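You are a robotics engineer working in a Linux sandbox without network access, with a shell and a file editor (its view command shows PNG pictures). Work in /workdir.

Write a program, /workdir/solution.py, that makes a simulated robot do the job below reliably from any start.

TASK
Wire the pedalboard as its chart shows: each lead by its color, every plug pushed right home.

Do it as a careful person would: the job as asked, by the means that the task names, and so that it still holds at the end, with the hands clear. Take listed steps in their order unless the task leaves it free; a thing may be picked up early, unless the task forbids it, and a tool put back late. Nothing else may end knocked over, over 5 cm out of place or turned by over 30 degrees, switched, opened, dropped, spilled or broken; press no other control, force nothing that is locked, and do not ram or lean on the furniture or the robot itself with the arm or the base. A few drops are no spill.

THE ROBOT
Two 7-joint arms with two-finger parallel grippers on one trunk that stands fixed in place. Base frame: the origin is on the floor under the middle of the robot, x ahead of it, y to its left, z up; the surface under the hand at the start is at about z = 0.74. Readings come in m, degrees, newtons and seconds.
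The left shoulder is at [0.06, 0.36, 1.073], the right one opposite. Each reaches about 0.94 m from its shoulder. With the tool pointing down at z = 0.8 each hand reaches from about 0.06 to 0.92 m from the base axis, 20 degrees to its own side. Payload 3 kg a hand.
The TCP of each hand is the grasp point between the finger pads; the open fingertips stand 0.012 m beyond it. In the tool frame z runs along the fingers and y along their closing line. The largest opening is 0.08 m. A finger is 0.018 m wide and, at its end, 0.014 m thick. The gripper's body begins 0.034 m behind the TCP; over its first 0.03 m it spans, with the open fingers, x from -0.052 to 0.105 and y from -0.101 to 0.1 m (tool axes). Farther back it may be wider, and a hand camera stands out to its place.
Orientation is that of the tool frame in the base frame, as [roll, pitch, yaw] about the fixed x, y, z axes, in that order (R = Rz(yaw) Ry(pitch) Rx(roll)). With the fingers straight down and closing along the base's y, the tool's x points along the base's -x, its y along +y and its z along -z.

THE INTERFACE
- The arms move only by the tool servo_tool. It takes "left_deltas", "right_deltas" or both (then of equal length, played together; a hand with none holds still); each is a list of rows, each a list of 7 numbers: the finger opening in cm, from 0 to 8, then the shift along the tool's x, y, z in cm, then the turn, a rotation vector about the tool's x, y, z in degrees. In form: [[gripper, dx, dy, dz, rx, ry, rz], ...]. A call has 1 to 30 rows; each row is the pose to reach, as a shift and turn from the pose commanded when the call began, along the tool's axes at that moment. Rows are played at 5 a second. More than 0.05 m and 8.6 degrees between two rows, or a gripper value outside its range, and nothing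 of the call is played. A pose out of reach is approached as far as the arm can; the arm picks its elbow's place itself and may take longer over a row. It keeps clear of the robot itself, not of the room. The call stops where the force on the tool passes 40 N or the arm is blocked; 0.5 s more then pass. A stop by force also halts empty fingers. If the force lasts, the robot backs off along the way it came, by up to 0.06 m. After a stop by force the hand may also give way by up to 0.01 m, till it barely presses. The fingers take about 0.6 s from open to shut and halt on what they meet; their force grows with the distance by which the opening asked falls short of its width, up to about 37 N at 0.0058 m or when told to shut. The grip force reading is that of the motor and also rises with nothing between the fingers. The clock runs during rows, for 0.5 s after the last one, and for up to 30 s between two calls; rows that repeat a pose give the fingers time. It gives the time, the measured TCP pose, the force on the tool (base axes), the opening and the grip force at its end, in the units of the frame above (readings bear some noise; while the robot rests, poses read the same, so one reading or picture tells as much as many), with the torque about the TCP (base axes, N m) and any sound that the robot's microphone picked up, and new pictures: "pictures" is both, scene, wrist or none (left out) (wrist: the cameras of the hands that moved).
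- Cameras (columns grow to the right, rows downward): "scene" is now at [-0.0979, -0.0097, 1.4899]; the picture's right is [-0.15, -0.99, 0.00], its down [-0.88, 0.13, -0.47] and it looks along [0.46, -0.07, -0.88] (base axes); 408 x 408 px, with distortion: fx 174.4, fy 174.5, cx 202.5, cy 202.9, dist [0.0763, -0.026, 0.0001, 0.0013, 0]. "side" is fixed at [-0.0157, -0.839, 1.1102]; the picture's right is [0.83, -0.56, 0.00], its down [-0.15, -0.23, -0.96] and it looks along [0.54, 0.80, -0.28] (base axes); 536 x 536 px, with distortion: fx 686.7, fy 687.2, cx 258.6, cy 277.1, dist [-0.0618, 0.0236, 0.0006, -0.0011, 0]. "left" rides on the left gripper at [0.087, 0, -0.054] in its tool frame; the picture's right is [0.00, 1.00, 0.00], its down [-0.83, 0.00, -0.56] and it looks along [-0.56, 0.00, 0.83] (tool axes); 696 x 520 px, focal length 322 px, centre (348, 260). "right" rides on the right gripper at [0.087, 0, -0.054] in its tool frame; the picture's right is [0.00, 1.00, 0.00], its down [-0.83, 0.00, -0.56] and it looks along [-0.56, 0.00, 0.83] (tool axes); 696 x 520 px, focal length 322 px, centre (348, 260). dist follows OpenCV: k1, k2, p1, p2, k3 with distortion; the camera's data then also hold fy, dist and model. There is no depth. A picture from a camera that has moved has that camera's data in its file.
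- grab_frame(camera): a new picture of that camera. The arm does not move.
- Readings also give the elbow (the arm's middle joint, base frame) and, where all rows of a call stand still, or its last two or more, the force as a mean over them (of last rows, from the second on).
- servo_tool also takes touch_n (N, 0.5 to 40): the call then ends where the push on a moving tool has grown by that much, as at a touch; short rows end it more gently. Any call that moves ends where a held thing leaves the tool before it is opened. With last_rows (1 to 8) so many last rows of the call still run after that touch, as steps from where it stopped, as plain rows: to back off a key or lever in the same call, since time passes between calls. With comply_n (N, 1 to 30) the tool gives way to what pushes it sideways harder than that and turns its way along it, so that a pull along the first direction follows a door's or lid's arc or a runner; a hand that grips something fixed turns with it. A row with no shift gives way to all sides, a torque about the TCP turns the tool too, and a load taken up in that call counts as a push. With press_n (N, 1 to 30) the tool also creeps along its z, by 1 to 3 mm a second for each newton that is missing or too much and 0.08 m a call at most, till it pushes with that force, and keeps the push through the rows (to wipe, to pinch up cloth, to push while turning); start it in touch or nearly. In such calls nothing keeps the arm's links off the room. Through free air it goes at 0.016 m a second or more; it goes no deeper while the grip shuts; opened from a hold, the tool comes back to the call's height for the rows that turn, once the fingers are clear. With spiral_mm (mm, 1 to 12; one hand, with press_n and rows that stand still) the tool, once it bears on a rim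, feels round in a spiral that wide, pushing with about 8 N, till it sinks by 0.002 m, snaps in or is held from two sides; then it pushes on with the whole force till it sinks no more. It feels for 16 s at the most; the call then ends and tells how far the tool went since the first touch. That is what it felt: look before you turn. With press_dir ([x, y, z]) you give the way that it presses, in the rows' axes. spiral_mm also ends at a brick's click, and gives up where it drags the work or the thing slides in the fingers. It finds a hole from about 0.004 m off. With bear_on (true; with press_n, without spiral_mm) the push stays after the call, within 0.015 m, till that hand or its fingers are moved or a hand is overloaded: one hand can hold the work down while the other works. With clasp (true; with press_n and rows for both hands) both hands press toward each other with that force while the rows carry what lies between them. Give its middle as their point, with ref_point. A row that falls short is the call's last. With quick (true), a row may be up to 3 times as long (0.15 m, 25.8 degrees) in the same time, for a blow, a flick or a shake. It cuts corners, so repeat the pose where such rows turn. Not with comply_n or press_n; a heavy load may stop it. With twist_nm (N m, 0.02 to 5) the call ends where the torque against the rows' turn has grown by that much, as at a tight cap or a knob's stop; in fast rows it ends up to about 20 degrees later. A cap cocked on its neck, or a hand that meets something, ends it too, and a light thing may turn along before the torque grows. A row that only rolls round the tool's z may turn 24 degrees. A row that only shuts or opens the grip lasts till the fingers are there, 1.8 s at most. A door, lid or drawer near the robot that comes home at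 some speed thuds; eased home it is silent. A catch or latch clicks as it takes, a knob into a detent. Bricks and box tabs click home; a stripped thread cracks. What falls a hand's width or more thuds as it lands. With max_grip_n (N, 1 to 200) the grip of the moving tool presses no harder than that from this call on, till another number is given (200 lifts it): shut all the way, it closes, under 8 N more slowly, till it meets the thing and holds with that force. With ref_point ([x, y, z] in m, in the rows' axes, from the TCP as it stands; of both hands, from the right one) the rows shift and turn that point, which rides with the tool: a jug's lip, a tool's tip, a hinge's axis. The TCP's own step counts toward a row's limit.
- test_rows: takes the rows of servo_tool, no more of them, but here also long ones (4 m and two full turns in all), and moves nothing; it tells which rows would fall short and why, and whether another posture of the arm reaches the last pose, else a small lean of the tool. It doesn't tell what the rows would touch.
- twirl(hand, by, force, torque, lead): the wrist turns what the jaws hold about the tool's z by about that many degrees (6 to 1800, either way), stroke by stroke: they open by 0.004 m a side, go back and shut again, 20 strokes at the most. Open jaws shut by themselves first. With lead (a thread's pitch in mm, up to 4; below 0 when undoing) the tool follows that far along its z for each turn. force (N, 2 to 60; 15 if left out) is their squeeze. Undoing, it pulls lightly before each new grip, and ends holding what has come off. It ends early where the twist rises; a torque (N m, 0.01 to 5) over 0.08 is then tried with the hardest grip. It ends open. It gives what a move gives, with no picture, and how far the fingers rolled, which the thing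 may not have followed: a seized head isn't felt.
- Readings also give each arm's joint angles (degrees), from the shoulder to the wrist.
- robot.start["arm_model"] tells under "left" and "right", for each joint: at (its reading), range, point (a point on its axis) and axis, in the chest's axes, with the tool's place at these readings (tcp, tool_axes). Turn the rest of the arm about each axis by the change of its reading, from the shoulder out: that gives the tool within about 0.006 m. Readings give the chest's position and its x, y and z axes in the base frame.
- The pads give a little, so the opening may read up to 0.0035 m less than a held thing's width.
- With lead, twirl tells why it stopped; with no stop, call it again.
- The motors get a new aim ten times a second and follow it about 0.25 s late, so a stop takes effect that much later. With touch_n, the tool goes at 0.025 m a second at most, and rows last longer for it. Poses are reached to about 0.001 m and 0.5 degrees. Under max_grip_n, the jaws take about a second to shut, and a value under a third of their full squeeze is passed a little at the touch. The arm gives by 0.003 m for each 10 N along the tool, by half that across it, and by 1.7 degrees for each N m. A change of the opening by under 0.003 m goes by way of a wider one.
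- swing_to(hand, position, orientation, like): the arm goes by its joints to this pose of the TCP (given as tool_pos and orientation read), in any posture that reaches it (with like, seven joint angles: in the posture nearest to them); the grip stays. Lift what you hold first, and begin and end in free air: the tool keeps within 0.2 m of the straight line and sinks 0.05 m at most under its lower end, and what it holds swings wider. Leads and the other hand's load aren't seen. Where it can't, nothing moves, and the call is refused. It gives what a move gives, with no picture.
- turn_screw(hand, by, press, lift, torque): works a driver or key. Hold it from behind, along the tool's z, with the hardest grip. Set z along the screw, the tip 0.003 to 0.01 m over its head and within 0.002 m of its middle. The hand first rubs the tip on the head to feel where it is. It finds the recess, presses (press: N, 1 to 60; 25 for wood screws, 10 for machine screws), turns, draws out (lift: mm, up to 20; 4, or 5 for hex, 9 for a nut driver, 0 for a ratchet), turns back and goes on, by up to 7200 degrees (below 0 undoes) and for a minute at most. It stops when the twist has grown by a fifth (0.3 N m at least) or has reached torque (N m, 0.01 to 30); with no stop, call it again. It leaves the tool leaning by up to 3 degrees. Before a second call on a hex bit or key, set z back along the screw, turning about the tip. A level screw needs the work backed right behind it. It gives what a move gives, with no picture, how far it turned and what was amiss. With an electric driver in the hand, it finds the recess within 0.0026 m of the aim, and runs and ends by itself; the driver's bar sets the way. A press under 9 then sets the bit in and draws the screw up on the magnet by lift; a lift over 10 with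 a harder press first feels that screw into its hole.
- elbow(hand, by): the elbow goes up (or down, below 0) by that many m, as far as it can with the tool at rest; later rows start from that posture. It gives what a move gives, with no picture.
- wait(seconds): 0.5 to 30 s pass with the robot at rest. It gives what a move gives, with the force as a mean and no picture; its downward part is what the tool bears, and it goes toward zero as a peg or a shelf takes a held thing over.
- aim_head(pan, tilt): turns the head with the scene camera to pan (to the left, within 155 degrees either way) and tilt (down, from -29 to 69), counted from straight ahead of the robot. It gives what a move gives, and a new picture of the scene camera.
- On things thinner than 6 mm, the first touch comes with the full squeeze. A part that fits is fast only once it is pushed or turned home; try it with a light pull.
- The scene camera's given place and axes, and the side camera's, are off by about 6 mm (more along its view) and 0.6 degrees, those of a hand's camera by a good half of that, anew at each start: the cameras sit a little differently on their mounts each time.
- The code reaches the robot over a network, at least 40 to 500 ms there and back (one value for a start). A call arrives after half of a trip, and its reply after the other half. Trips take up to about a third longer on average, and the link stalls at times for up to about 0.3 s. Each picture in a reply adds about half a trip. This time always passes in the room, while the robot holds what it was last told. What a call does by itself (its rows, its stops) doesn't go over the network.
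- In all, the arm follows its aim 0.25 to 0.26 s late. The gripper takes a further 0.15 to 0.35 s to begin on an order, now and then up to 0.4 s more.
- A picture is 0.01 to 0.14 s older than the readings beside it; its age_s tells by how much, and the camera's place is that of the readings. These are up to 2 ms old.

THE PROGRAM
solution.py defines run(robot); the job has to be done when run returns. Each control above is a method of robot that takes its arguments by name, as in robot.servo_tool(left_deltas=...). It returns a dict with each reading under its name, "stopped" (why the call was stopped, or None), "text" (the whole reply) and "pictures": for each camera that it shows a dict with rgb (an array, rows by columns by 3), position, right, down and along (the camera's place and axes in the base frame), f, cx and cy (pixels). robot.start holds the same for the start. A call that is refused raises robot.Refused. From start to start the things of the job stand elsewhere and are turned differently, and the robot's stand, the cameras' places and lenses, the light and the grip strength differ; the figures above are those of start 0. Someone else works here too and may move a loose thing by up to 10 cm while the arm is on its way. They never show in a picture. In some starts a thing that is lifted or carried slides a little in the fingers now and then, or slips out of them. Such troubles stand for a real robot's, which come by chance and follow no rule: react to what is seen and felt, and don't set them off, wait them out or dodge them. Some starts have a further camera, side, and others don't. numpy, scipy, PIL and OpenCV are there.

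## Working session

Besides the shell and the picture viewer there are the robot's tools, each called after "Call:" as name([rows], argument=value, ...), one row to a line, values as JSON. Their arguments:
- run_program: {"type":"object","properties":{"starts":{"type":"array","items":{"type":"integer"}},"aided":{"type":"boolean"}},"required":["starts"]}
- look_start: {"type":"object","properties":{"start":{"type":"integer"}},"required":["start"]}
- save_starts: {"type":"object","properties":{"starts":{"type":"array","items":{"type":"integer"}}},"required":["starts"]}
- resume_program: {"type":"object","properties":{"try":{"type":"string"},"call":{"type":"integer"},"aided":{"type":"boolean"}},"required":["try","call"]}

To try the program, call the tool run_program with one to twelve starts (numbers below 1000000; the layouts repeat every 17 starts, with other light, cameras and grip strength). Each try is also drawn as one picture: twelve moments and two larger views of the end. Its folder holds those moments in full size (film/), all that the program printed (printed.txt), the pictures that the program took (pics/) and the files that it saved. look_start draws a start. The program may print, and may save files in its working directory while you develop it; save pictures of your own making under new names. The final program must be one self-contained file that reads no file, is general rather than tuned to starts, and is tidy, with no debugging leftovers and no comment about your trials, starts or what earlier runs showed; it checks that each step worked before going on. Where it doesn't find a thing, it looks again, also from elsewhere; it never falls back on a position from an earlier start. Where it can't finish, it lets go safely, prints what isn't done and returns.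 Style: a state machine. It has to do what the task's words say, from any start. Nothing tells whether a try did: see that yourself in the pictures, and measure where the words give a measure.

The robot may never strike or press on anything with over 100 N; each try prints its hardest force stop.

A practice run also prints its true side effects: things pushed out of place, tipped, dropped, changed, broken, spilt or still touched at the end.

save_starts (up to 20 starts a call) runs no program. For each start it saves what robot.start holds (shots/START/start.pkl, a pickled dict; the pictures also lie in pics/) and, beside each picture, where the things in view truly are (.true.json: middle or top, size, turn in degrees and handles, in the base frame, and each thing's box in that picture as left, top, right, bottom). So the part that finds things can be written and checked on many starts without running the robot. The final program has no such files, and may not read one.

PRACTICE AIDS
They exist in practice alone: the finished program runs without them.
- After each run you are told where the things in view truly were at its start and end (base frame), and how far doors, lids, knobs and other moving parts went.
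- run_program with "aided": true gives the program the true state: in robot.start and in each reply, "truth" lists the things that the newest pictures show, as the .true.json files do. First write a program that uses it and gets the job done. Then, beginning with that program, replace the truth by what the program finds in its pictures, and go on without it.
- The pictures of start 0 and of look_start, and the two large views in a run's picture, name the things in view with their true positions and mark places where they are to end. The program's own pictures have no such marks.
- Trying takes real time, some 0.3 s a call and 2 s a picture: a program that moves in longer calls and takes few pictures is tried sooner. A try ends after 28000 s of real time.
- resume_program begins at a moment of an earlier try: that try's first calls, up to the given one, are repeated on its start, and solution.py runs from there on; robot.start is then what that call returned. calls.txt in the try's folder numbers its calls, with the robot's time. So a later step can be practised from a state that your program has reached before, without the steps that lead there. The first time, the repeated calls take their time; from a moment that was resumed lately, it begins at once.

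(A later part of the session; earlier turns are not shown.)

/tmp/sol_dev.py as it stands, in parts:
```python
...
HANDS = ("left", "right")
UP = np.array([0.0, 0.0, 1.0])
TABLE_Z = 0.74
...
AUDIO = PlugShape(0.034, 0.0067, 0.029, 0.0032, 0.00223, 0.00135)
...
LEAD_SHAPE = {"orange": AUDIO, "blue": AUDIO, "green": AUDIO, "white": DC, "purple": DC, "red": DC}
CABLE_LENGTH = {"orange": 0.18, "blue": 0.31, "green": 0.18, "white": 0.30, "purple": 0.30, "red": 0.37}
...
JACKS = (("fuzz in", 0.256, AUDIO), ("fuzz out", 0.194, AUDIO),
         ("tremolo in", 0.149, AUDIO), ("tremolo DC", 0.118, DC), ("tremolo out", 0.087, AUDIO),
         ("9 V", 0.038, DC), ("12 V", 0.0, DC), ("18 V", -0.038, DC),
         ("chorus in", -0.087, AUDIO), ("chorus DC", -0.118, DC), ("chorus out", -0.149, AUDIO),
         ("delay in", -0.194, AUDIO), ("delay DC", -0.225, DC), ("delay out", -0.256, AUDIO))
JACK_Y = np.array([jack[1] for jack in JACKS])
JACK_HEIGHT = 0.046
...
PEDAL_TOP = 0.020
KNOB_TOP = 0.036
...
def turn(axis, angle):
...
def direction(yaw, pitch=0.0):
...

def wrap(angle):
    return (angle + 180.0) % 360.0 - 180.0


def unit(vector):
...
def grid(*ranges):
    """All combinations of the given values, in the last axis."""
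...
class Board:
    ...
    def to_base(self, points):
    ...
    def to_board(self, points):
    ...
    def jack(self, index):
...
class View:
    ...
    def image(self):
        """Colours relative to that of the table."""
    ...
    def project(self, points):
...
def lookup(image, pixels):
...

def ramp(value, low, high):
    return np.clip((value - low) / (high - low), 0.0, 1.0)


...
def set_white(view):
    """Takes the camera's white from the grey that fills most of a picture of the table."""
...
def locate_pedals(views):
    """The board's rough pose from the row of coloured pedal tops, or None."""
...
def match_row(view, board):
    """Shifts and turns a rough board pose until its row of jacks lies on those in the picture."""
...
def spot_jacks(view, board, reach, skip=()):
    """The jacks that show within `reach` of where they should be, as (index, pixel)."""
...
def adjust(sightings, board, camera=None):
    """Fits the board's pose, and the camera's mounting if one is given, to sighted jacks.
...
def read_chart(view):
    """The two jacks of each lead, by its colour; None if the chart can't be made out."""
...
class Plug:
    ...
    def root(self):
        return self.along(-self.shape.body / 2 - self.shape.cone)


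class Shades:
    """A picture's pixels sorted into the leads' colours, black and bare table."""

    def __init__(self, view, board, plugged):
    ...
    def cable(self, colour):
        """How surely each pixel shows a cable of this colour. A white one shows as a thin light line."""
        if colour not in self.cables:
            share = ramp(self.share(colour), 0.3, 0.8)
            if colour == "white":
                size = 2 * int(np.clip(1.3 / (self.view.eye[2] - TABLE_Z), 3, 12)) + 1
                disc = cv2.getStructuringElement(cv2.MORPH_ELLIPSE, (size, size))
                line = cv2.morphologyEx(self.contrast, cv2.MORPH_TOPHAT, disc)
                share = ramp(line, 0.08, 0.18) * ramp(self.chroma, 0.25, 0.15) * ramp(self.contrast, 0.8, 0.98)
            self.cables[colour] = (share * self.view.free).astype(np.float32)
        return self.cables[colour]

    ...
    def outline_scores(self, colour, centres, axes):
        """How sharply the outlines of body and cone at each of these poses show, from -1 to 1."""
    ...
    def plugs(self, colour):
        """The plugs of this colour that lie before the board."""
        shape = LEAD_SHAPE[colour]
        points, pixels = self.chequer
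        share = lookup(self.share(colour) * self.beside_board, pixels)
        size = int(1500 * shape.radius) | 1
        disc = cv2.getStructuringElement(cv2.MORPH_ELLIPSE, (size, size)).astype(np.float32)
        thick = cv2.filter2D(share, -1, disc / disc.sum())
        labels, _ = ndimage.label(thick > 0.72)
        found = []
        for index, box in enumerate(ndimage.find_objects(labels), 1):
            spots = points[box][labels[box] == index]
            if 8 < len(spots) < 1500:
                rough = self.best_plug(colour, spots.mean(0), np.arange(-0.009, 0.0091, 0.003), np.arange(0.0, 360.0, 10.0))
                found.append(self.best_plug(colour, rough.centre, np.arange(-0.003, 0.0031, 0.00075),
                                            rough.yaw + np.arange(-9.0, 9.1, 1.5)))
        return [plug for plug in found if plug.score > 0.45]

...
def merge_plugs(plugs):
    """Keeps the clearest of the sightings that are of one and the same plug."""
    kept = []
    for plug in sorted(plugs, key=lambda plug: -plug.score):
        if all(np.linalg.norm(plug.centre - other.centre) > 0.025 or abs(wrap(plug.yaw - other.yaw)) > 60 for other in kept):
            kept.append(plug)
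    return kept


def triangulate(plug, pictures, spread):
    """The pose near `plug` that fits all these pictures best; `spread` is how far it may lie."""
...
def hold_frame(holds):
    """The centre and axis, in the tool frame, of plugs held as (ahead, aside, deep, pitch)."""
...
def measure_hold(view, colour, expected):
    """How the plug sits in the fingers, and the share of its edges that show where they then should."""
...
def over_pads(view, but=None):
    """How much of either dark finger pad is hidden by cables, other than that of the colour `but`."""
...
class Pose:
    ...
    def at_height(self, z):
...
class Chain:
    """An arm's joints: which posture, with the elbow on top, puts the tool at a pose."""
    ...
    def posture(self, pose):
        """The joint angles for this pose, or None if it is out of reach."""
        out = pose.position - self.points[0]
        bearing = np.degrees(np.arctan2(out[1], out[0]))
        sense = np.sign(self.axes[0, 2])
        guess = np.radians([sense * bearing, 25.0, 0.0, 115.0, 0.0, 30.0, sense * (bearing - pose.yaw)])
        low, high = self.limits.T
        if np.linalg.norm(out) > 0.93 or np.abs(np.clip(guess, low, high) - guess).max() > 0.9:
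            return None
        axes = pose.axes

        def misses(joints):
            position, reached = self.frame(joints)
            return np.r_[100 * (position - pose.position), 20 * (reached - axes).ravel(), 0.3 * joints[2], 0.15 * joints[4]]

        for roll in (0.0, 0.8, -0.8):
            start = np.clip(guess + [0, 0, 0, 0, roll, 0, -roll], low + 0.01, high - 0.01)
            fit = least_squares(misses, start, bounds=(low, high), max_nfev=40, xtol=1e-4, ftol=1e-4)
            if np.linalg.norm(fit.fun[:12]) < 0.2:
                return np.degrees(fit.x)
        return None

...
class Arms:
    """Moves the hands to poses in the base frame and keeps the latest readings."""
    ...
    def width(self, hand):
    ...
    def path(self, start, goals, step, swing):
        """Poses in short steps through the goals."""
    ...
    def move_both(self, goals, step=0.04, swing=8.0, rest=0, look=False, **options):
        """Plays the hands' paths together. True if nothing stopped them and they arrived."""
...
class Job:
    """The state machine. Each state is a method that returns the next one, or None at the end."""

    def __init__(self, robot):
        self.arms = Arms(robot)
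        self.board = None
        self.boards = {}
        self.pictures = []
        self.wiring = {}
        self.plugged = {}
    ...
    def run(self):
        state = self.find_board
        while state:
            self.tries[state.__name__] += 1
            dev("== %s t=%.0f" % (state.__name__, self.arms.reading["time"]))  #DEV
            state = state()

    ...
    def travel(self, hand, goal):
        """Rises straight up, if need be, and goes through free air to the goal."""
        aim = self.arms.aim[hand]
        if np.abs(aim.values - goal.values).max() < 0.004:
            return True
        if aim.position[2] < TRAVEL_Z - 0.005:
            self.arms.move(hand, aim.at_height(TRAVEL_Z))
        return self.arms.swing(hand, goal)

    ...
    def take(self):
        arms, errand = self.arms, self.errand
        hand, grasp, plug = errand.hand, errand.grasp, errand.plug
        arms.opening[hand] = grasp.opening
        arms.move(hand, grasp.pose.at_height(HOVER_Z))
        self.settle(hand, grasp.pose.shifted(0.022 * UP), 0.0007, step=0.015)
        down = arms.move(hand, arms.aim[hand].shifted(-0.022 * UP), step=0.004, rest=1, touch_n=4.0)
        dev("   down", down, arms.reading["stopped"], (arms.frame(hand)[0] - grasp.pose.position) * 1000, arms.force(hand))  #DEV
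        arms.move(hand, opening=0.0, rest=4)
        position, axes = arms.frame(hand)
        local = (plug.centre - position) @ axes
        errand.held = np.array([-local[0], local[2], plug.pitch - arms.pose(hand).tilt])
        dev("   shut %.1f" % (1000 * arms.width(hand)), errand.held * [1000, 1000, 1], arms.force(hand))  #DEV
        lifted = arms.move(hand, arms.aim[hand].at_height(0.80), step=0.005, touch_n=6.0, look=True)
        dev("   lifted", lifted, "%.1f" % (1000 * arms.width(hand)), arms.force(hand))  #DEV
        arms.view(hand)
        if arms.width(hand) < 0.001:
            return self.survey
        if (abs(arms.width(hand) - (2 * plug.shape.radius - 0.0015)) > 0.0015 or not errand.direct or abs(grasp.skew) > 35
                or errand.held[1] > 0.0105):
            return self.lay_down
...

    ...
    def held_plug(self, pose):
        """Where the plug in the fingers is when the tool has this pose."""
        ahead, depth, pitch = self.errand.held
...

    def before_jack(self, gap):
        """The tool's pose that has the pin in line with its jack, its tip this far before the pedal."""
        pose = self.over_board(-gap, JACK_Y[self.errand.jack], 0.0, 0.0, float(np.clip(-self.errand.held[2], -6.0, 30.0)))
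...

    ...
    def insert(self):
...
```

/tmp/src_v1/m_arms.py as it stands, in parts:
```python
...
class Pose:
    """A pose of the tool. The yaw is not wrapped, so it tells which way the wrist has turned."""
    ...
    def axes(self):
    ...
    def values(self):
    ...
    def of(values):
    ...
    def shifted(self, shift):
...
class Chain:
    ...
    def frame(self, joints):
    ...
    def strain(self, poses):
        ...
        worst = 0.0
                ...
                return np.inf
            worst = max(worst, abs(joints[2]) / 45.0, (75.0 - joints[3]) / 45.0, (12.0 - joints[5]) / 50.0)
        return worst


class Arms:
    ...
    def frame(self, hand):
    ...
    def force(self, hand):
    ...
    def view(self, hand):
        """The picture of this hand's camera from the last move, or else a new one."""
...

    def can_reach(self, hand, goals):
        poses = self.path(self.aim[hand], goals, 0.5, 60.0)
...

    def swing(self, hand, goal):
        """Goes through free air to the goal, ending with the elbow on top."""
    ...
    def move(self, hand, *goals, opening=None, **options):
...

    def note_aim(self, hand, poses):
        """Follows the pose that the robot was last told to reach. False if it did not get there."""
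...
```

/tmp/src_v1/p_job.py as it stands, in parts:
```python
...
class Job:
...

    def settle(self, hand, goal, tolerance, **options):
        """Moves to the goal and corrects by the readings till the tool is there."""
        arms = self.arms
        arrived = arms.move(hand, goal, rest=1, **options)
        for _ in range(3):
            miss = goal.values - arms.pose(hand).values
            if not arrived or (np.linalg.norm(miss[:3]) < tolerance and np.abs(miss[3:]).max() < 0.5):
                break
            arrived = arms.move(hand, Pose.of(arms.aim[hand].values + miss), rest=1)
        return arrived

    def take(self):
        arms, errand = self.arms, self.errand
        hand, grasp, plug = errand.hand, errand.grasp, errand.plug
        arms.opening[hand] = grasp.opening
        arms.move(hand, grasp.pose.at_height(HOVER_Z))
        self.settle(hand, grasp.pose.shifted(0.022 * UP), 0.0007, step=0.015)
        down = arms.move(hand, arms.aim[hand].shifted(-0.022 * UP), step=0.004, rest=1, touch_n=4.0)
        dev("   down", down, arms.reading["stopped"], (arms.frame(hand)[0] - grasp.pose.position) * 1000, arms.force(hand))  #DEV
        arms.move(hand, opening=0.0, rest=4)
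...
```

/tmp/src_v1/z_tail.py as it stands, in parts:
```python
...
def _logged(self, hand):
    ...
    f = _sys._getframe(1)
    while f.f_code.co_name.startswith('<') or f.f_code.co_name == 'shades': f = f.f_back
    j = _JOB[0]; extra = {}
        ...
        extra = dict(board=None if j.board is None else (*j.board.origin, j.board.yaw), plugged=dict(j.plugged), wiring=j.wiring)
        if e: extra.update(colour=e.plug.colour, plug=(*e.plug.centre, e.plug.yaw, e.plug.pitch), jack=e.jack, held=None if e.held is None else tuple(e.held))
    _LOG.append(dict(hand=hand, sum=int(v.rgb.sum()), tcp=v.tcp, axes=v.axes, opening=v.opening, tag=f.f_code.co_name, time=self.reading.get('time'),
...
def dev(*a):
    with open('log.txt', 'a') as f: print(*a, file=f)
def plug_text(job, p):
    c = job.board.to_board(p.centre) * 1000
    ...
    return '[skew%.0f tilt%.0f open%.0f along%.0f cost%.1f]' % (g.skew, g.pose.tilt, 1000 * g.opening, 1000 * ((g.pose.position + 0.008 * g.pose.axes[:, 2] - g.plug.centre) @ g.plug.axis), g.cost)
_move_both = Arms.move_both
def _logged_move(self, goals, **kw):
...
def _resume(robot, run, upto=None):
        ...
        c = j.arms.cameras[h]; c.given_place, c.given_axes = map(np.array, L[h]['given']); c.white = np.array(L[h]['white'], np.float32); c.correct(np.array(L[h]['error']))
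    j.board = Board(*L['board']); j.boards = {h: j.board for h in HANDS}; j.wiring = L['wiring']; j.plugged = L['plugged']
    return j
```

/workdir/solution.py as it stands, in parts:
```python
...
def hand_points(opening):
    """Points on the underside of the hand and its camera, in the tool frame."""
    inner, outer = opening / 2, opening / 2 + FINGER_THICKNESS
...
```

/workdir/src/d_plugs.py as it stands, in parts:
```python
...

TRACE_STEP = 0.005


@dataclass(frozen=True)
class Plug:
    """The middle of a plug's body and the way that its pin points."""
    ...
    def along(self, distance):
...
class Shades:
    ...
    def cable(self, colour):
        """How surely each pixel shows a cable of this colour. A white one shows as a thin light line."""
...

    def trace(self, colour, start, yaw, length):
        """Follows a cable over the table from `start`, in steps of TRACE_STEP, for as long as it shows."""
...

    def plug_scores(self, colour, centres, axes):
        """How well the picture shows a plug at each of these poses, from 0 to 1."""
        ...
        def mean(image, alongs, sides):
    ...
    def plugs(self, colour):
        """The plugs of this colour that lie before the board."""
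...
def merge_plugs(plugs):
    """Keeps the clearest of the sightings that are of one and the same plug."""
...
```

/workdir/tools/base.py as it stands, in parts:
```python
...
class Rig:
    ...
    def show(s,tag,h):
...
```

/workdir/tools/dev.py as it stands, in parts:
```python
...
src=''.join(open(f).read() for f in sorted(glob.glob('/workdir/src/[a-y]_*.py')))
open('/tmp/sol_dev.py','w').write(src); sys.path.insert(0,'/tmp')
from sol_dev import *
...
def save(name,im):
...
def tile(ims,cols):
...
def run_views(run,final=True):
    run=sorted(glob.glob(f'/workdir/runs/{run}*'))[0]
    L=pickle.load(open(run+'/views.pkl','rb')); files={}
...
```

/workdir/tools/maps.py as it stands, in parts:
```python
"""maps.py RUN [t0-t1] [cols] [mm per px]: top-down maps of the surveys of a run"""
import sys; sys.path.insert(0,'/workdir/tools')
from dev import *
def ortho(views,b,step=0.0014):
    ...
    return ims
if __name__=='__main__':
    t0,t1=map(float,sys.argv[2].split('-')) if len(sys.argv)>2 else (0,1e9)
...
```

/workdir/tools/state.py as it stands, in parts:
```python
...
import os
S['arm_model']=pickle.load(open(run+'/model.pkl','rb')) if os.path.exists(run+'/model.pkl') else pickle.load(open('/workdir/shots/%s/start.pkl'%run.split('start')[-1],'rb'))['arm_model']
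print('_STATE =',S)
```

```bash
cd /workdir
python3 - <<'E'
import re
p='/workdir/src/d_plugs.py'; s=open(p).read()
i=s.index('    def trace(self'); j=s.index('    def plug_scores(self')
s=s[:i]+s[j:]
s=s.replace('TRACE_STEP = 0.005\n\n\n','')
open(p,'w').write(s)
p='/workdir/src/m_arms.py'; s=open(p).read()
i=s.index('    def can_reach(self'); j=s.index('    def swing(self')
s=s[:i]+s[j:]
s=s.replace("worst = max(worst, abs(joints[2]) / 45.0, (75.0 - joints[3]) / 45.0, (12.0 - joints[5]) / 50.0)",
"worst = max(worst, abs(joints[2]) / 45.0, (75.0 - joints[3]) / 45.0, (joints[3] - 135.0) / 28.0, (12.0 - joints[5]) / 50.0)")
s=s.replace('''    def note_aim(self, hand, poses):''','''    def settle(self, hand, goal, tolerance, **options):
        """Moves to the goal and corrects by the readings till the tool is there."""
        arrived = self.move(hand, goal, rest=1, **options)
        for _ in range(3):
            miss = goal.values - self.pose(hand).values
            if not arrived or (np.linalg.norm(miss[:3]) < tolerance and np.abs(miss[3:]).max() < 0.5):
                break
            arrived = self.move(hand, Pose.of(self.aim[hand].values + miss), rest=1, **options)
        return arrived

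    def relax(self, hand):
        """Gives way until the tool presses on nothing."""
        for _ in range(4):
            if np.linalg.norm(self.force(hand)) < 3.0:
                break
            self.move(hand, self.aim[hand].shifted(0.0002 * self.force(hand)), rest=1)
        self.aim[hand] = self.pose(hand)

    def note_aim(self, hand, poses):''')
open(p,'w').write(s)
E
cat > src/f_table.py <<'E'


# ---------------------------------------------------------------- what lies on the table

CELL = 0.001
MAP_X, MAP_Y = np.arange(-0.38, 0.0, CELL), np.arange(-0.48, 0.48, CELL)
TRACE_STEP = 0.005
RAISED_REACH = {1: 0.115, 2: 0.165}


def disc(size):
    return cv2.getStructuringElement(cv2.MORPH_ELLIPSE, (size, size))


class Table:
    """The loose plugs before the board, and maps of the cables, drawn in the board's frame."""

    def __init__(self, pictures):
        self.pictures = pictures
        self.board, self.plugged = pictures[0].board, pictures[0].plugged
        self.points = self.board.to_base(grid(MAP_X, MAP_Y, [0.003 - JACK_HEIGHT])[:, :, 0])
        self.pixels = [shades.view.project(self.points) for shades in pictures]
        self.nearest = np.argmin([np.linalg.norm((self.points - shades.view.eye)[..., :2], axis=-1) - lookup(shades.view.free, pixels)
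                                  for shades, pixels in zip(pictures, self.pixels)], 0)
        self.lying = {colour: self.mosaic([shades.cable(colour) * shades.beside_board for shades in pictures]) for colour in LEAD_SHAPE}
        self.raised = self.raised_cables()
        self.plugs = {}

    def mosaic(self, images):
        return np.choose(self.nearest, [lookup(image.astype(np.float32), pixels) for image, pixels in zip(images, self.pixels)])

    def cells(self, points):
        return (self.board.to_board(points)[..., 1::-1] - [MAP_Y[0], MAP_X[0]]) / CELL

    def at(self, chart, points):
        """The values of a map at these points."""
        cells = self.cells(points)
        return lookup(chart, cells.reshape(-1, cells.shape[-2], 2)).reshape(cells.shape[:-1] + chart.shape[2:])

    def raised_cables(self):
        """For each lead that is plugged in, where all pictures allow its cable to stand above the table."""
        ends = collections.Counter(self.plugged.values())
        raised = {colour: np.zeros_like(self.lying[colour]) for colour in ends}
        absent = {colour: [(1 - cv2.dilate(shades.cable(colour) * shades.beside_board, disc(3))) * shades.view.free
                           for shades in self.pictures] for colour in ends}
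        rows = MAP_X > -RAISED_REACH[2]
        for height in np.arange(0.008, 0.045, 0.004) if ends else ():
            pixels = [shades.view.project(self.points[rows] + height * UP) for shades in self.pictures]
            shown = np.max([lookup(shades.view.free, where) for shades, where in zip(self.pictures, pixels)], 0)
            for colour, count in ends.items():
                there = shown * (1 - np.max([lookup(image, where) for image, where in zip(absent[colour], pixels)], 0))
                raised[colour][rows] = np.maximum(raised[colour][rows], there * (MAP_X[rows, None] > -RAISED_REACH[count]))
        return raised

    @functools.cached_property
    def margin(self):
        """How far each spot lies within the grey table top; below 0 outside it."""
        bare = self.mosaic([(shades.chroma < 0.16) * (shades.image.mean(-1) > 0.45) * shades.view.free for shades in self.pictures])
        bare = cv2.morphologyEx((bare > 0.5).astype(np.uint8), cv2.MORPH_OPEN, disc(7))
        bare[np.ix_(MAP_X > -0.17, np.abs(MAP_Y) < 0.27)] = 1
        labels, _ = ndimage.label(cv2.morphologyEx(bare, cv2.MORPH_CLOSE, np.ones((41, 41))))
        top = ndimage.binary_fill_holes(labels == labels[-1, len(MAP_Y) // 2]).astype(np.uint8)
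        return CELL * (cv2.distanceTransform(top, cv2.DIST_L2, 3) - cv2.distanceTransform(1 - top, cv2.DIST_L2, 3))

    def find_plugs(self, colour, count):
        """Notes the clearest plugs of this colour on the table, `count` at the most."""
        found = merge_plugs([plug for shades in self.pictures for plug in shades.plugs(colour)]) if count else []
        self.plugs[colour] = [plug for plug in found if self.at(self.margin, plug.centre[None])[0] > -0.025][:count]

    def trace(self, colour, start, yaw, length):
        """Follows a cable from `start`, in steps of TRACE_STEP, for as long as it shows."""
        ridge = cv2.GaussianBlur(self.lying[colour], (0, 0), 1.2)
        bends = np.arange(-40.0, 40.1, 4.0)
        points, unseen = [np.array([start[0], start[1], TABLE_Z + 0.003])], 0
        while len(points) * TRACE_STEP < length and unseen < 6:
            ways = direction(yaw + bends, 0 * bends).T
            ahead = points[-1] + np.array([0.8, 1.3, 1.8])[:, None] * TRACE_STEP * ways[:, None]
            scores = self.at(ridge, ahead).mean(1) - 0.002 * np.abs(bends)
            unseen = 0 if scores.max() > 0.25 else unseen + 1
            yaw += 0.0 if unseen else bends[scores.argmax()]
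            points.append(points[-1] + TRACE_STEP * direction(yaw))
        return np.array(points[:len(points) - unseen])

    def cable_of(self, plug):
        return self.trace(plug.colour, plug.root, plug.yaw + 180.0, CABLE_LENGTH[plug.colour])

    def plug_at_end(self, colour, cable):
        """A stand-in, with no score, for a plug that doesn't show: it lies where its cable ends."""
        shape = LEAD_SHAPE[colour]
        way = cable[-1] - cable[max(len(cable) - 4, 0)]
        yaw = np.degrees(np.arctan2(way[1], way[0]))
        return Plug(colour, cable[-1] + (shape.cone + shape.body / 2) * direction(yaw), yaw)

    def cable_from(self, jack):
        """The cable that leaves the plug in this jack."""
        colour, shape = self.plugged[jack], JACKS[jack][2]
        root = self.board.to_base([-shape.body - shape.cone, JACK_Y[jack], 0.0])
        eye = min((shades.view.eye for shades in self.pictures), key=lambda eye: np.linalg.norm(eye - root))
        start = eye + (root - eye) * (eye[2] - TABLE_Z) / (eye[2] - root[2])
        return self.trace(colour, start, self.board.yaw + 180.0, 1.1 * CABLE_LENGTH[colour])

    def stroke(self, chart, start, end, radius, value):
        cv2.line(chart, *(tuple(map(int, np.round(self.cells(point)))) for point in (start, end)), value, int(round(2 * radius / CELL)))

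    def obstacles(self, plug):
        """A map of what may be in the way of this plug, in three layers: other plugs, lying cables, raised cables."""
        solid = np.zeros_like(self.lying[plug.colour])
        for other in itertools.chain(*self.plugs.values()):
            if other.colour != plug.colour or np.linalg.norm(other.centre - plug.centre) > 0.012:
                shape = other.shape
                self.stroke(solid, *other.along(np.array([-1, 1]) * (shape.body / 2 - 0.003)), shape.radius, 1.0)
                self.stroke(solid, other.root, other.along(shape.body / 2 + shape.pin - 0.002), shape.pin_radius, 1.0)
        white = self.lying["white"].copy()
        self.stroke(white, plug.along(plug.shape.body / 2), plug.tip, plug.shape.pin_radius + 0.002, 0.0)
        lying, raised = (np.max([0 * solid, *(chart for colour, chart in charts.items() if colour != plug.colour)], 0)
                         for charts in ({**self.lying, "white": white}, self.raised))
        return np.dstack([solid, lying, raised])

    def crowding(self, plug, doubt):
        """A map of how hard it would be to pick this plug up if it came to lie within about `doubt` of each spot."""
        obstacles = cv2.dilate((cv2.blur(self.obstacles(plug), (3, 3)) > 0.5).astype(np.uint8), disc(41))
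        cost = obstacles @ np.float32([5.0, 1.5, 5.0]) + 12.0 * ramp(self.margin, 0.03, 0.0)
        return cv2.GaussianBlur(cost.astype(np.float32), (0, 0), doubt / CELL)
E
cat > src/n_grasps.py <<'E'


# ---------------------------------------------------------------- choosing a grasp

FINGER_TIP = 0.012
FINGER_HALF_WIDTH = 0.009
FINGER_THICKNESS = 0.014
SKEWS = (0, -12, 12, -24, 24, -34, 34, -43, 43, -51, 51, -58, 58, -64, 64)
TILTS = (4.0, 14.0, 24.0)


@functools.lru_cache
def hand_points(opening):
    """Points on the underside of the hand and its camera, in the tool frame."""
    inner, outer = opening / 2, opening / 2 + FINGER_THICKNESS
    parts = [grid([-0.009, 0.009], [-outer, -inner, inner, outer], [FINGER_TIP, -0.008]),
             grid([-0.009, 0.009], [-outer - 0.014, outer + 0.014], [-0.026]),
             grid([-0.015, 0.015], np.linspace(-0.088, 0.088, 19), [-0.034]),
             grid([-0.022, 0.022], np.linspace(-0.102, 0.102, 21), [-0.048, -0.065]),
             grid([-0.052, -0.03], [-0.02, 0.0, 0.02], [-0.04, -0.06]),
             grid([0.092], [-0.016, 0.0, 0.016], [-0.046]),
             grid([0.114], [-0.016, 0.0, 0.016], [-0.062])]
    return np.vstack([part.reshape(-1, 3) for part in parts])


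def clearance(board, plugged, pose, opening):
    """The least distance from the hand to the pedals, their knobs and the plugs in their jacks."""
    boxes = [(-0.006, 0.15, -0.285, 0.285, -0.016), (0.0, 0.13, -0.275, 0.275, PEDAL_TOP),
             (0.014, 0.13, 0.07, 0.275, KNOB_TOP), (0.014, 0.13, -0.275, -0.07, KNOB_TOP)]
    for index in plugged:
        _, y, shape = JACKS[index]
        boxes.append((-shape.body - shape.cone, 0.0, y - shape.radius, y + shape.radius, shape.radius))
    x0, x1, y0, y1, top = np.array(boxes).T
    x, y, z = board.to_board(pose.position + hand_points(round(opening, 3)) @ pose.axes.T).T[..., None]
    gaps = np.stack([np.maximum(x0 - x, x - x1), np.maximum(y0 - y, y - y1), z - top])
    return float((np.linalg.norm(np.maximum(gaps, 0.0), axis=0) + np.minimum(gaps.max(0), 0.0)).min())


@dataclass(frozen=True)
class Grasp:
    """Where the fingers go down: round a plug's "body" or its "cable", or shut, to "rake" it off the board.

    `behind` is how far behind the plug's middle they meet the lead; `skew` the angle by which
    it runs to their left there.
    """
    kind: str
    plug: Plug
    pose: Pose
    opening: float
    behind: float = 0.0
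    skew: float = 0.0
    cost: float = 0.0

    def turned(self, angle):
        return replace(self, plug=replace(self.plug, yaw=self.plug.yaw + angle), pose=replace(self.pose, yaw=self.pose.yaw + angle))


def grasp_pose(board, point, yaw, tilt, above=0.0008):
    """The pose that has this point well on the pads, with the fingertips at least so far above the table."""
    pose = Pose(point, yaw, tilt)
    fingers = pose.axes[:, 2]
    table_z = board.origin[2] - JACK_HEIGHT + 0.0007
    lowest = table_z + above + FINGER_TIP * abs(fingers[2]) + FINGER_HALF_WIDTH * abs(pose.axes[2, 0])
    return pose.at(point - max(0.004, (lowest - point[2]) / abs(fingers[2])) * fingers)


def straddle(shape, behind, skew):
    """The least opening that lets the fingers down beside a lead which lies skew between them."""
    half = shape.body / 2
    spots = np.arange(-behind - 0.06, half + shape.pin, 0.001)
    radii = np.select([spots > half, spots > -half, spots > -half - shape.cone],
                      [shape.pin_radius, shape.radius, shape.cone_radius], shape.cable_radius + 0.001)
    outline = np.column_stack([np.tile(spots + behind, 2), np.r_[radii, -radii]]) @ turn("z", skew)[:2, :2].T
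    return 2 * np.abs(outline[np.abs(outline[:, 0]) < FINGER_HALF_WIDTH + 0.0015, 1]).max()


class Grasps:
    """The ways to get hold of one plug, each with a cost for what may go wrong."""

    def __init__(self, plug, table):
        self.plug, self.table = plug, table
        self.obstacles = table.obstacles(plug)

    def in_the_way(self, point, yaw, opening):
        """How surely each layer of obstacles lies between the open fingers, and how surely beneath them."""
        sides = np.arange(0.00075, opening / 2 + FINGER_THICKNESS + 0.001, 0.0015)
        spots = grid(np.r_[-sides, sides], np.arange(-0.0105, 0.011, 0.0015), [0.0])[:, :, 0]
        areas = self.table.at(self.obstacles, point + spots[..., [1, 0, 2]] @ turn("z", yaw).T).sum(1)
        inner = np.abs(spots[:, 0, 0]) < opening / 2 - 0.0005
        return ramp(areas[inner].sum(0), 2.0, 9.0), ramp(areas[~inner].sum(0), 2.0, 9.0)

    def fit(self, grasp, point, lean=0.0, above=0.0008):
        """The grasp at the least tilt that keeps the hand off the board; nothing if there is none."""
        board, plugged = self.table.board, self.table.plugged
        fits = []
        for tilt in TILTS:
            pose = grasp_pose(board, point, grasp.pose.yaw, np.clip(tilt + lean, -15.0, TILTS[-1]), above if tilt == TILTS[0] else 0.0008)
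            room = clearance(board, plugged, pose, grasp.opening)
            if room >= 0.003:
                extra = (0.03 if above < 0.001 else 0.1) * (tilt - TILTS[0]) + 100 * max(0.0, 0.009 - room)
                fits.append(replace(grasp, pose=pose, cost=float(grasp.cost + extra)))
            if room > 0.009:
                break
        return sorted(fits, key=lambda fit: fit.cost)[:1]

    def of_body(self):
        plug, shape = self.plug, self.plug.shape
        if not plug.score:
            return []
        top = grid(np.linspace(-0.002, 0.002, 3), np.arange(-shape.body / 2 - 0.006, shape.body / 2, 0.001), [0.0])[:, :, 0]
        covered = self.table.at(self.obstacles, plug.centre + top[..., [1, 0, 2]] @ turn("z", plug.yaw).T)[..., 1].sum()
        options = []
        for skew, shift, spare in itertools.product(SKEWS, (0.0, -0.004, 0.004), (0.007, 0.004, 0.0025)):
            behind = 0.002 + shift - 0.004 * (skew / 60) ** 2
            cost = abs(skew) / 25 + 60 * abs(shift) + 0.005 / spare - 0.7 + 5.0 * ramp(covered, 3.0, 7.0)
            opening = straddle(shape, behind, skew) + 2 * spare
            if opening > 0.08 or (options and cost > min(grasp.cost for grasp in options) + 3.5):
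                continue
            point, yaw = plug.along(-behind), plug.yaw - skew
            between, beneath = self.in_the_way(point, yaw, opening)
            if max(between[0], beneath[0]) == 0:
                lying = max(between[1], beneath[1])
                cost += (1.5 if shape is AUDIO else 2.5) * lying + 6.0 * between[2] + 2.5 * beneath[2]
                grasp = Grasp("body", plug, Pose(point, yaw), opening, behind, skew, cost)
                options += self.fit(grasp, point, plug.pitch * np.cos(np.radians(skew)), 0.0037 if lying > 0.5 else 0.0008)
        return options

    def on_cable(self, cable):
        """For spots of the cable that lie low: how far behind the plug's middle, the point, and the way to the plug."""
        plug, board = self.plug, self.table.board
        jacks = [board.jack(index) for index, colour in self.table.plugged.items() if colour == plug.colour]
        for index in range(3, min(len(cable) - 2, 29), 2):
            way = cable[index - 2] - cable[index + 2]
            yaw = plug.yaw + wrap(np.degrees(np.arctan2(way[1], way[0])) - plug.yaw)
            if all(np.linalg.norm((cable[index] - jack)[:2]) > 0.14 for jack in jacks):
                yield plug.shape.body / 2 + plug.shape.cone + index * TRACE_STEP, cable[index], yaw

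    def of_cable(self, cable):
        plug, options = self.plug, []
        for (behind, point, yaw), skew, spare in itertools.product(self.on_cable(cable), (0, -30, 30, -51, 51), (0.006, 0.0035)):
            opening = straddle(plug.shape, behind, skew) + 2 * spare
            between, beneath = self.in_the_way(point, yaw - skew, opening)
            if opening <= 0.08 and max(*between[:2], *beneath[:2]) < 0.3:
                cost = 3.5 + 12 * behind + abs(skew) / 25 + 0.004 / spare + 6.0 * between[2] + 2.5 * beneath[2]
                options += self.fit(Grasp("cable", plug, Pose(point, yaw - skew), opening, behind, skew, cost), point)
        return options

    def rakes(self, cable):
        board, options = self.table.board, []
        for behind, point, yaw in itertools.islice(self.on_cable(cable), 5):
            x, y, z = board.to_board(point)
            if x > -0.075 and abs(np.sin(np.radians(yaw - board.yaw))) > 0.7:
                start = board.to_base([min(x + 0.014, -0.016), y, z])
                pose = grasp_pose(board, start, board.yaw, TILTS[-1])
                _, beneath = self.in_the_way(start, board.yaw, 0.0)
                if beneath[0] == 0 and clearance(board, self.table.plugged, pose, 0.0) > 0.003:
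                    options.append(Grasp("rake", self.plug, pose, 0.0, behind, 0.0, 4.0 + 12 * behind + 2.0 * beneath[1] + 4.0 * beneath[2]))
        return options
E
cat > src/o_ways.py <<'E'


# ---------------------------------------------------------------- where to carry a plug

CARRY_HEIGHT = 0.095
STIFF_LENGTH = 0.06


def bearing(vectors):
    return np.degrees(np.arctan2(vectors[..., 1], vectors[..., 0]))


def level(yaws):
    return np.stack([np.cos(np.radians(yaws)), np.sin(np.radians(yaws))], -1)


def root_at(jack):
    """Where the cable leaves a plug in this jack, in the board's frame."""
    shape = JACKS[jack][2]
    return np.array([-shape.body - shape.cone, JACK_Y[jack]])


def final_bend(first, second):
    """By how much a cable turns on its way from one jack to the other."""
    return -180.0 if JACK_Y[second] > JACK_Y[first] else 180.0


def turn_left(spots, yaws, first, second):
    """The yaws, from the board's, of plugs whose cable comes from `first`, counted so that no loop is left at 0."""
    chord = wrap(bearing(spots - root_at(first)) - 180.0)
    return chord + wrap(yaws - 180.0 - chord) - final_bend(first, second)


def arc_end(length, bends):
    """Where a cable that leaves the pedals squarely ends if it bends evenly."""
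    bends = np.radians(bends)
    return -length * np.stack([np.sinc(bends / np.pi), bends / 2 * np.sinc(bends / 2 / np.pi) ** 2], -1)


def spot_costs(table, crowding, spots, yaws):
    """How hard plugs would be to pick up from these spots of the board's frame."""
    lack = spots[:, 0] + 0.07 + 0.045 * np.abs(np.sin(np.radians(yaws)))
    points = table.board.to_base(np.c_[spots, 0 * yaws])
    return table.at(crowding, points) + 5.0 * ramp(lack, -0.02, 0.06) + 20.0 * ramp(np.abs(spots[:, 1]), 0.3, 0.4)


def drag(tail, board, ways):
    """The tracks of a lead's other plug, on a leash, and its last yaws. `ways` hold x, y, height and yaw."""
    leash = CABLE_LENGTH[tail.colour] + 2 * tail.shape.cone + tail.shape.body - STIFF_LENGTH
    spots = np.tile(board.to_board(tail.centre)[:2], (len(ways), 1))
    pointing = np.tile(level(tail.yaw - board.yaw), (len(ways), 1))
    tracks = [spots]
    for leg, share in itertools.product(range(ways.shape[1] - 1), np.linspace(0.125, 1.0, 8)):
        hand = (1 - share) * ways[:, leg] + share * ways[:, leg + 1]
        away = spots - hand[:, :2] + STIFF_LENGTH * level(hand[:, 3])
        pull = np.maximum(np.linalg.norm(away, axis=1) - 0.97 * np.sqrt(leash ** 2 - hand[:, 2] ** 2), 0.0)[:, None]
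        spots, pointing = spots - pull * unit(away), unit(pointing + pull / 0.03 * unit(away))
        tracks.append(spots)
    return np.stack(tracks, 1), bearing(pointing)


def first_ways(table, crowding, tail, start, goal, jacks):
    """Ways for a loose lead's first plug, with their costs, the best first; they differ in where they drag its tail.

    `jacks` are the jacks for this plug and for the tail.
    """
    board, length = table.board, CABLE_LENGTH[tail.colour]
    start, goal = (np.r_[board.to_board(pose.position)[:2], CARRY_HEIGHT, pose.yaw - board.yaw] for pose in (start, goal))
    heights = np.unique(np.maximum(np.array([0.0, 0.5, 0.7, 0.85]) * length, CARRY_HEIGHT))
    vias = grid([-0.12, -0.16, -0.2], np.arange(-0.28, 0.281, 0.04), heights, [(start[3] + goal[3]) / 2]).reshape(-1, 4)
    vias = vias[table.at(table.margin, board.to_base(vias[:, :3] * [1, 1, 0])) > 0.04]
    ways = np.stack(np.broadcast_arrays(start, start, np.vstack([(start + goal) / 2, vias]), goal, goal + [0.04, 0.0, 0.0, 0.0]), 1)
    ways[:, 1, 2] = np.maximum(0.6 * ways[:, 2, 2], CARRY_HEIGHT)
    tracks, yaws = drag(tail, board, ways)
    spots = tracks[:, -1]
    chords = np.linalg.norm(spots - root_at(jacks[0]), axis=1) / length
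    loops = table.at(np.max([0 * table.margin, *table.raised.values()], 0), board.to_base(np.dstack([tracks, 0 * tracks[..., :1]])))
    costs = (spot_costs(table, crowding, spots, yaws) + 3.0 * ramp(chords, 0.7, 0.35) + 1.0 * loops.max(1)
             + 3.0 * ramp(np.abs(turn_left(spots, yaws, *jacks)), 140.0, 210.0)
             + 2.5 * np.linalg.norm(np.diff(ways[..., :3], axis=1), axis=-1).sum(1))
    for index in np.argsort(costs)[:25]:
        first_ways.tail = spots[index] * 1000, yaws[index]  #DEV
        yield float(costs[index]), [Pose(board.to_base([x, y, height - JACK_HEIGHT]), board.yaw + yaw) for x, y, height, yaw in ways[index, 1:3]]


def u_turn(board, length, start, goal, bend):
    """A way along which a cable that is plugged in bends as an even arc. `bend` is its bend at the start."""
    shares = np.linspace(0.0, 1.0, 9)
    arc = arc_end(length, bend + shares * (goal.yaw - start.yaw))
    bulges = (arc - arc[0] - np.outer(shares, arc[-1] - arc[0])) @ board.axes[:, :2].T
    return [Pose.of(start.values + share * (goal.values - start.values)).shifted(0.7 * bulge) for share, bulge in zip(shares, bulges)]
E
```

```text
(no output)
```

```bash
cd /workdir; python3 - <<'E'
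p='/workdir/src/d_plugs.py'; s=open(p).read()
s=s.replace('''        return self.along(-self.shape.body / 2 - self.shape.cone)
''','''        return self.along(-self.shape.body / 2 - self.shape.cone)

    def same_as(self, other):
        return (self.colour == other.colour and np.linalg.norm(self.centre - other.centre) < 0.025
                and abs(wrap(self.yaw - other.yaw)) < 60)
''')
s=s.replace('''        if all(np.linalg.norm(plug.centre - other.centre) > 0.025 or abs(wrap(plug.yaw - other.yaw)) > 60 for other in kept):''','''        if not any(plug.same_as(other) for other in kept):''')
s=s.replace('''                disc = cv2.getStructuringElement(cv2.MORPH_ELLIPSE, (size, size))
                line = cv2.morphologyEx(self.contrast, cv2.MORPH_TOPHAT, disc)''','''                line = cv2.morphologyEx(self.contrast, cv2.MORPH_TOPHAT, disc(size))''')
s=s.replace('''        size = int(1500 * shape.radius) | 1
        disc = cv2.getStructuringElement(cv2.MORPH_ELLIPSE, (size, size)).astype(np.float32)
        thick = cv2.filter2D(share, -1, disc / disc.sum())''','''        spot = disc(int(1500 * shape.radius) | 1).astype(np.float32)
        thick = cv2.filter2D(share, -1, spot / spot.sum())''')
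s+='''

def stands_out(pictures, jack):
    """How far the plug in this jack stands out of it; None if it doesn't show."""
    board, colour, shape = pictures[0].board, pictures[0].plugged[jack], JACKS[jack][2]
    outs = np.arange(-0.002, shape.pin, 0.0005)
    centres = board.jack(jack) - np.outer(shape.body / 2 + outs, board.axes[:, 0])
    scores = np.max([shades.outline_scores(colour, centres, np.tile(board.axes[:, 0], (len(outs), 1))) for shades in pictures], 0)
    return float(outs[scores.argmax()]) if scores.max() > 0.4 else None
'''
open(p,'w').write(s)
p='/workdir/src/f_table.py'; s=open(p).read()
s=s.replace('''def disc(size):
    return cv2.getStructuringElement(cv2.MORPH_ELLIPSE, (size, size))


''','')
s=s.replace("if other.colour != plug.colour or np.linalg.norm(other.centre - plug.centre) > 0.012:","if not other.same_as(plug):")
s=s.replace('''        way = cable[-1] - cable[max(len(cable) - 4, 0)]
        yaw = np.degrees(np.arctan2(way[1], way[0]))
''','''        yaw = bearing(cable[-1] - cable[-4]) if len(cable) > 3 else 0.0
''')
open(p,'w').write(s)
p='/workdir/src/a_head.py'; s=open(p).read()
s=s.replace('''def ramp(value, low, high):''','''def disc(size):
    return cv2.getStructuringElement(cv2.MORPH_ELLIPSE, (size, size))


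def ramp(value, low, high):''')
s=s.replace('''def wrap(angle):''','''def level(yaws):
    return np.stack([np.cos(np.radians(yaws)), np.sin(np.radians(yaws))], -1)


def bearing(vectors):
    return np.degrees(np.arctan2(vectors[..., 1], vectors[..., 0]))


def wrap(angle):''')
open(p,'w').write(s)
p='/workdir/src/o_ways.py'; s=open(p).read()
i=s.index('def bearing('); j=s.index('def root_at(')
s=s[:i]+s[j:]
open(p,'w').write(s)
p='/workdir/src/m_arms.py'; s=open(p).read()
s=s.replace('''        bearing = np.degrees(np.arctan2(out[1], out[0]))
''','')
s=s.replace("guess = np.radians([sense * bearing, 25.0, 0.0, 115.0, 0.0, 30.0, sense * (bearing - pose.yaw)])","guess = np.radians([sense * bearing(out), 25.0, 0.0, 115.0, 0.0, 30.0, sense * (bearing(out) - pose.yaw)])")
open(p,'w').write(s)
p='/workdir/src/n_grasps.py'; s=open(p).read()
s=s.replace('''            way = cable[index - 2] - cable[index + 2]
            yaw = plug.yaw + wrap(np.degrees(np.arctan2(way[1], way[0])) - plug.yaw)
''','''            yaw = plug.yaw + wrap(bearing(cable[index - 2] - cable[index + 2]) - plug.yaw)
''')
s=s.replace('''    """Where the fingers go down: round a plug's "body" or its "cable", or shut, to "rake" it off the board.

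    `behind` is how far behind the plug's middle they meet the lead; `skew` the angle by which
    it runs to their left there.
    """
    kind: str
    plug: Plug
    pose: Pose
''','''    """Where the fingers go down: round a plug's "body", its "cable" or a "seated" plug, or shut, to "rake".

    They meet the lead at `point`, so far `behind` the plug's middle; `skew` is the angle by
    which the lead runs to their left there.
    """
    kind: str
    plug: Plug
    point: np.ndarray
    pose: Pose
''')
s=s.replace("def fit(self, grasp, point, lean=0.0, above=0.0008):","def fit(self, grasp, lean=0.0, above=0.0008):")
s=s.replace("pose = grasp_pose(board, point, grasp.pose.yaw,","pose = grasp_pose(board, grasp.point, grasp.pose.yaw,")
s=s.replace('''Grasp("body", plug, Pose(point, yaw), opening, behind, skew, cost)
                options += self.fit(grasp, point, plug''','''Grasp("body", plug, point, Pose(point, yaw), opening, behind, skew, cost)
                options += self.fit(grasp, plug''')
s=s.replace('''Grasp("cable", plug, Pose(point, yaw - skew), opening, behind, skew, cost), point)''','''Grasp("cable", plug, point, Pose(point, yaw - skew), opening, behind, skew, cost))''')
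s=s.replace('''                    options.append(Grasp("rake", self.plug, pose, 0.0, behind, 0.0, 4.0 + 12 * behind + 2.0 * beneath[1] + 4.0 * beneath[2]))''','''                    cost = 4.0 + 12 * behind + 2.0 * beneath[1] + 4.0 * beneath[2]
                    options.append(Grasp("rake", self.plug, point, pose, 0.0, behind, 0.0, cost))''')
s=s.replace('''                start = board.to_base([min(x + 0.014, -0.016), y, z])
                pose = grasp_pose(board, start, board.yaw, TILTS[-1])
                _, beneath = self.in_the_way(start, board.yaw, 0.0)''','''                start, ahead = board.to_base([min(x + 0.014, -0.016), y, z]), yaw + wrap(board.yaw - yaw)
                pose = grasp_pose(board, start, ahead, TILTS[-1])
                _, beneath = self.in_the_way(start, ahead, 0.0)''')
open(p,'w').write(s)
E
git -C /workdir status 2>/dev/null | head -1
rm src/p_job.py
cat > src/p_plan.py <<'E'


# ---------------------------------------------------------------- choosing what to do next

SIDE = {"left": 1.0, "right": -1.0}
OTHER = {"left": "right", "right": "left"}
TRAVEL_Z = 0.89
CARRY_Z = TABLE_Z + CARRY_HEIGHT
HOVER_Z = 0.82


@dataclass
class Errand:
    """One plug on its way to a jack, or, if not `direct`, only to a better place on the table."""
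    hand: str
    grasp: Grasp
    jack: int
    direct: bool
    lap: float = 0.0
    hold: np.ndarray = None
    origin: Pose = None
    misses: int = 0

    @property
    def plug(self):
        return self.grasp.plug


def top_view(grasp):
    """The pose that has the hand's camera right above the grasp."""
    return Pose(grasp.point + 0.07 * direction(grasp.pose.yaw), grasp.pose.yaw, -15.0).at_height(TRAVEL_Z)


def at_jack(board, jack, gap=0.0):
    return Pose(board.to_base([-0.012 - gap, JACK_Y[jack], 0.007]), board.yaw, TILTS[0])


class Planner:
    """Weighs the errands that the table allows. `failures` are the grasps that went wrong so far."""

    def __init__(self, table, wiring, chains, failures):
        self.table, self.board, self.wiring, self.chains, self.failures = table, table.board, wiring, chains, failures
        for colour in wiring:
            table.find_plugs(colour, len(self.open_jacks(colour)))

    def open_jacks(self, colour):
        return [jack for jack in self.wiring[colour] if jack not in self.table.plugged]

    def other_jack(self, colour, jack):
        return sum(self.wiring[colour]) - jack

    def setbacks(self, colour):
        return sum(failure.plug.colour == colour for failure in self.failures)

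    def ranked(self, grasps):
        """The best grasp of each kind and skew, those like earlier failures at a higher cost."""
        def cost(grasp):
            return grasp.cost + 3.0 * sum(np.linalg.norm(grasp.point - failure.point) < 0.01 and grasp.kind == failure.kind
                                          and abs(wrap(grasp.pose.yaw - failure.pose.yaw)) < 15 for failure in self.failures)
        best = {}
        for grasp in sorted((replace(grasp, cost=cost(grasp)) for grasp in grasps), key=lambda grasp: grasp.cost):
            best.setdefault((grasp.kind, grasp.skew), grasp)
        return list(best.values())

    def tail_of(self, plug):
        others = [other for other in self.table.plugs[plug.colour] if not other.same_as(plug)]
        if others:
            return max(others, key=lambda other: np.linalg.norm(other.centre - plug.centre))
        return self.table.plug_at_end(plug.colour, self.table.cable_of(plug))

    def first_ways(self, plug, start, goal, jack):
        tail = self.tail_of(plug)
        return first_ways(self.table, self.table.crowding(tail, 0.018), tail, start, goal, (jack, self.other_jack(plug.colour, jack)))

    def lead_rank(self, colour):
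        """Leads go first that lie near the board or on top, and whose loop will cover no other plug."""
        table, (first, second) = self.table, JACK_Y[self.wiring[colour]]
        own = table.plugs[colour]
        spots = [self.board.to_board(plug.centre) for plug in itertools.chain(*table.plugs.values()) if plug.colour != colour]
        covered = sum(x > -0.17 and (y - first) * (y - second) < 0.003 for x, y, _ in spots)
        crossed = table.at(table.obstacles(own[0]), table.cable_of(own[0]))[:, :2].max() > 0.7
        return 40 * min(0.2, *(-self.board.to_board(plug.centre)[0] for plug in own)) + 2.0 * covered + 1.0 * crossed

    def choices(self, colour):
        """The grasps for the next plug of this lead, each with its rank and its jack."""
        table, board, jacks = self.table, self.board, self.open_jacks(colour)
        plugs, first = table.plugs[colour], self.other_jack(colour, jacks[0])
        if len(jacks) == 1 and not plugs:
            plugs = [table.plug_at_end(colour, table.cable_from(first))]
        for plug in plugs:
            spot, yaw = board.to_board(plug.centre)[:2], wrap(plug.yaw - board.yaw)
            plug = replace(plug, yaw=board.yaw + (turn_left(spot, yaw, first, jacks[0]) if len(jacks) == 1 else yaw))
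            options, cable = Grasps(plug, table), table.cable_of(plug)
            grasps = self.ranked(options.of_body() + options.of_cable(cable) + options.rakes(cable))
            for jack in jacks:
                rank = -3.0
                if len(jacks) == 2:
                    way = self.first_ways(plug, Pose(plug.centre, plug.yaw), at_jack(board, jack, 0.06), jack)
                    rank = self.lead_rank(colour) + next(way)[0]
                dev("  ", colour, jack, plug_text(board, plug), "%.1f" % rank, grasp_text(grasps[0]) if grasps else None)  #DEV
                yield from ((rank + 1.5 * self.setbacks(colour) + grasp.cost, grasp, jack) for grasp in grasps)

    def errands(self, grasp, jack):
        """The errands of the hands that can do this grasp, each with what it adds to the rank."""
        laps = [0.0, -360.0 * np.sign(grasp.pose.yaw)] if abs(grasp.pose.yaw) > 150 else [0.0]
        for hand, lap in itertools.product(HANDS, laps):
            turned = grasp.turned(lap)
            strain = self.chains[hand].strain([turned.pose, top_view(turned)])
            if strain < 1.0:
                direct = grasp.kind == "body" and not lap and self.chains[hand].strain([at_jack(self.board, jack)]) < 1.0
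                detour = grasp.kind == "body" and not direct
                yield 4.0 * detour + 0.5 * strain + 0.2 * (0.5 - SIDE[hand] * grasp.point[1]), Errand(hand, turned, jack, direct, lap)

    def next_errand(self):
        choices = [choice for colour in self.wiring if self.open_jacks(colour) for choice in self.choices(colour)]
        least, best = np.inf, None
        for rank, grasp, jack in sorted(choices, key=lambda choice: choice[0]):
            if rank + 0.4 > least:
                break
            for extra, errand in self.errands(grasp, jack):
                if rank + extra < least:
                    least, best = rank + extra, errand
        return best

    def way(self, errand, start, goal, to_jack):
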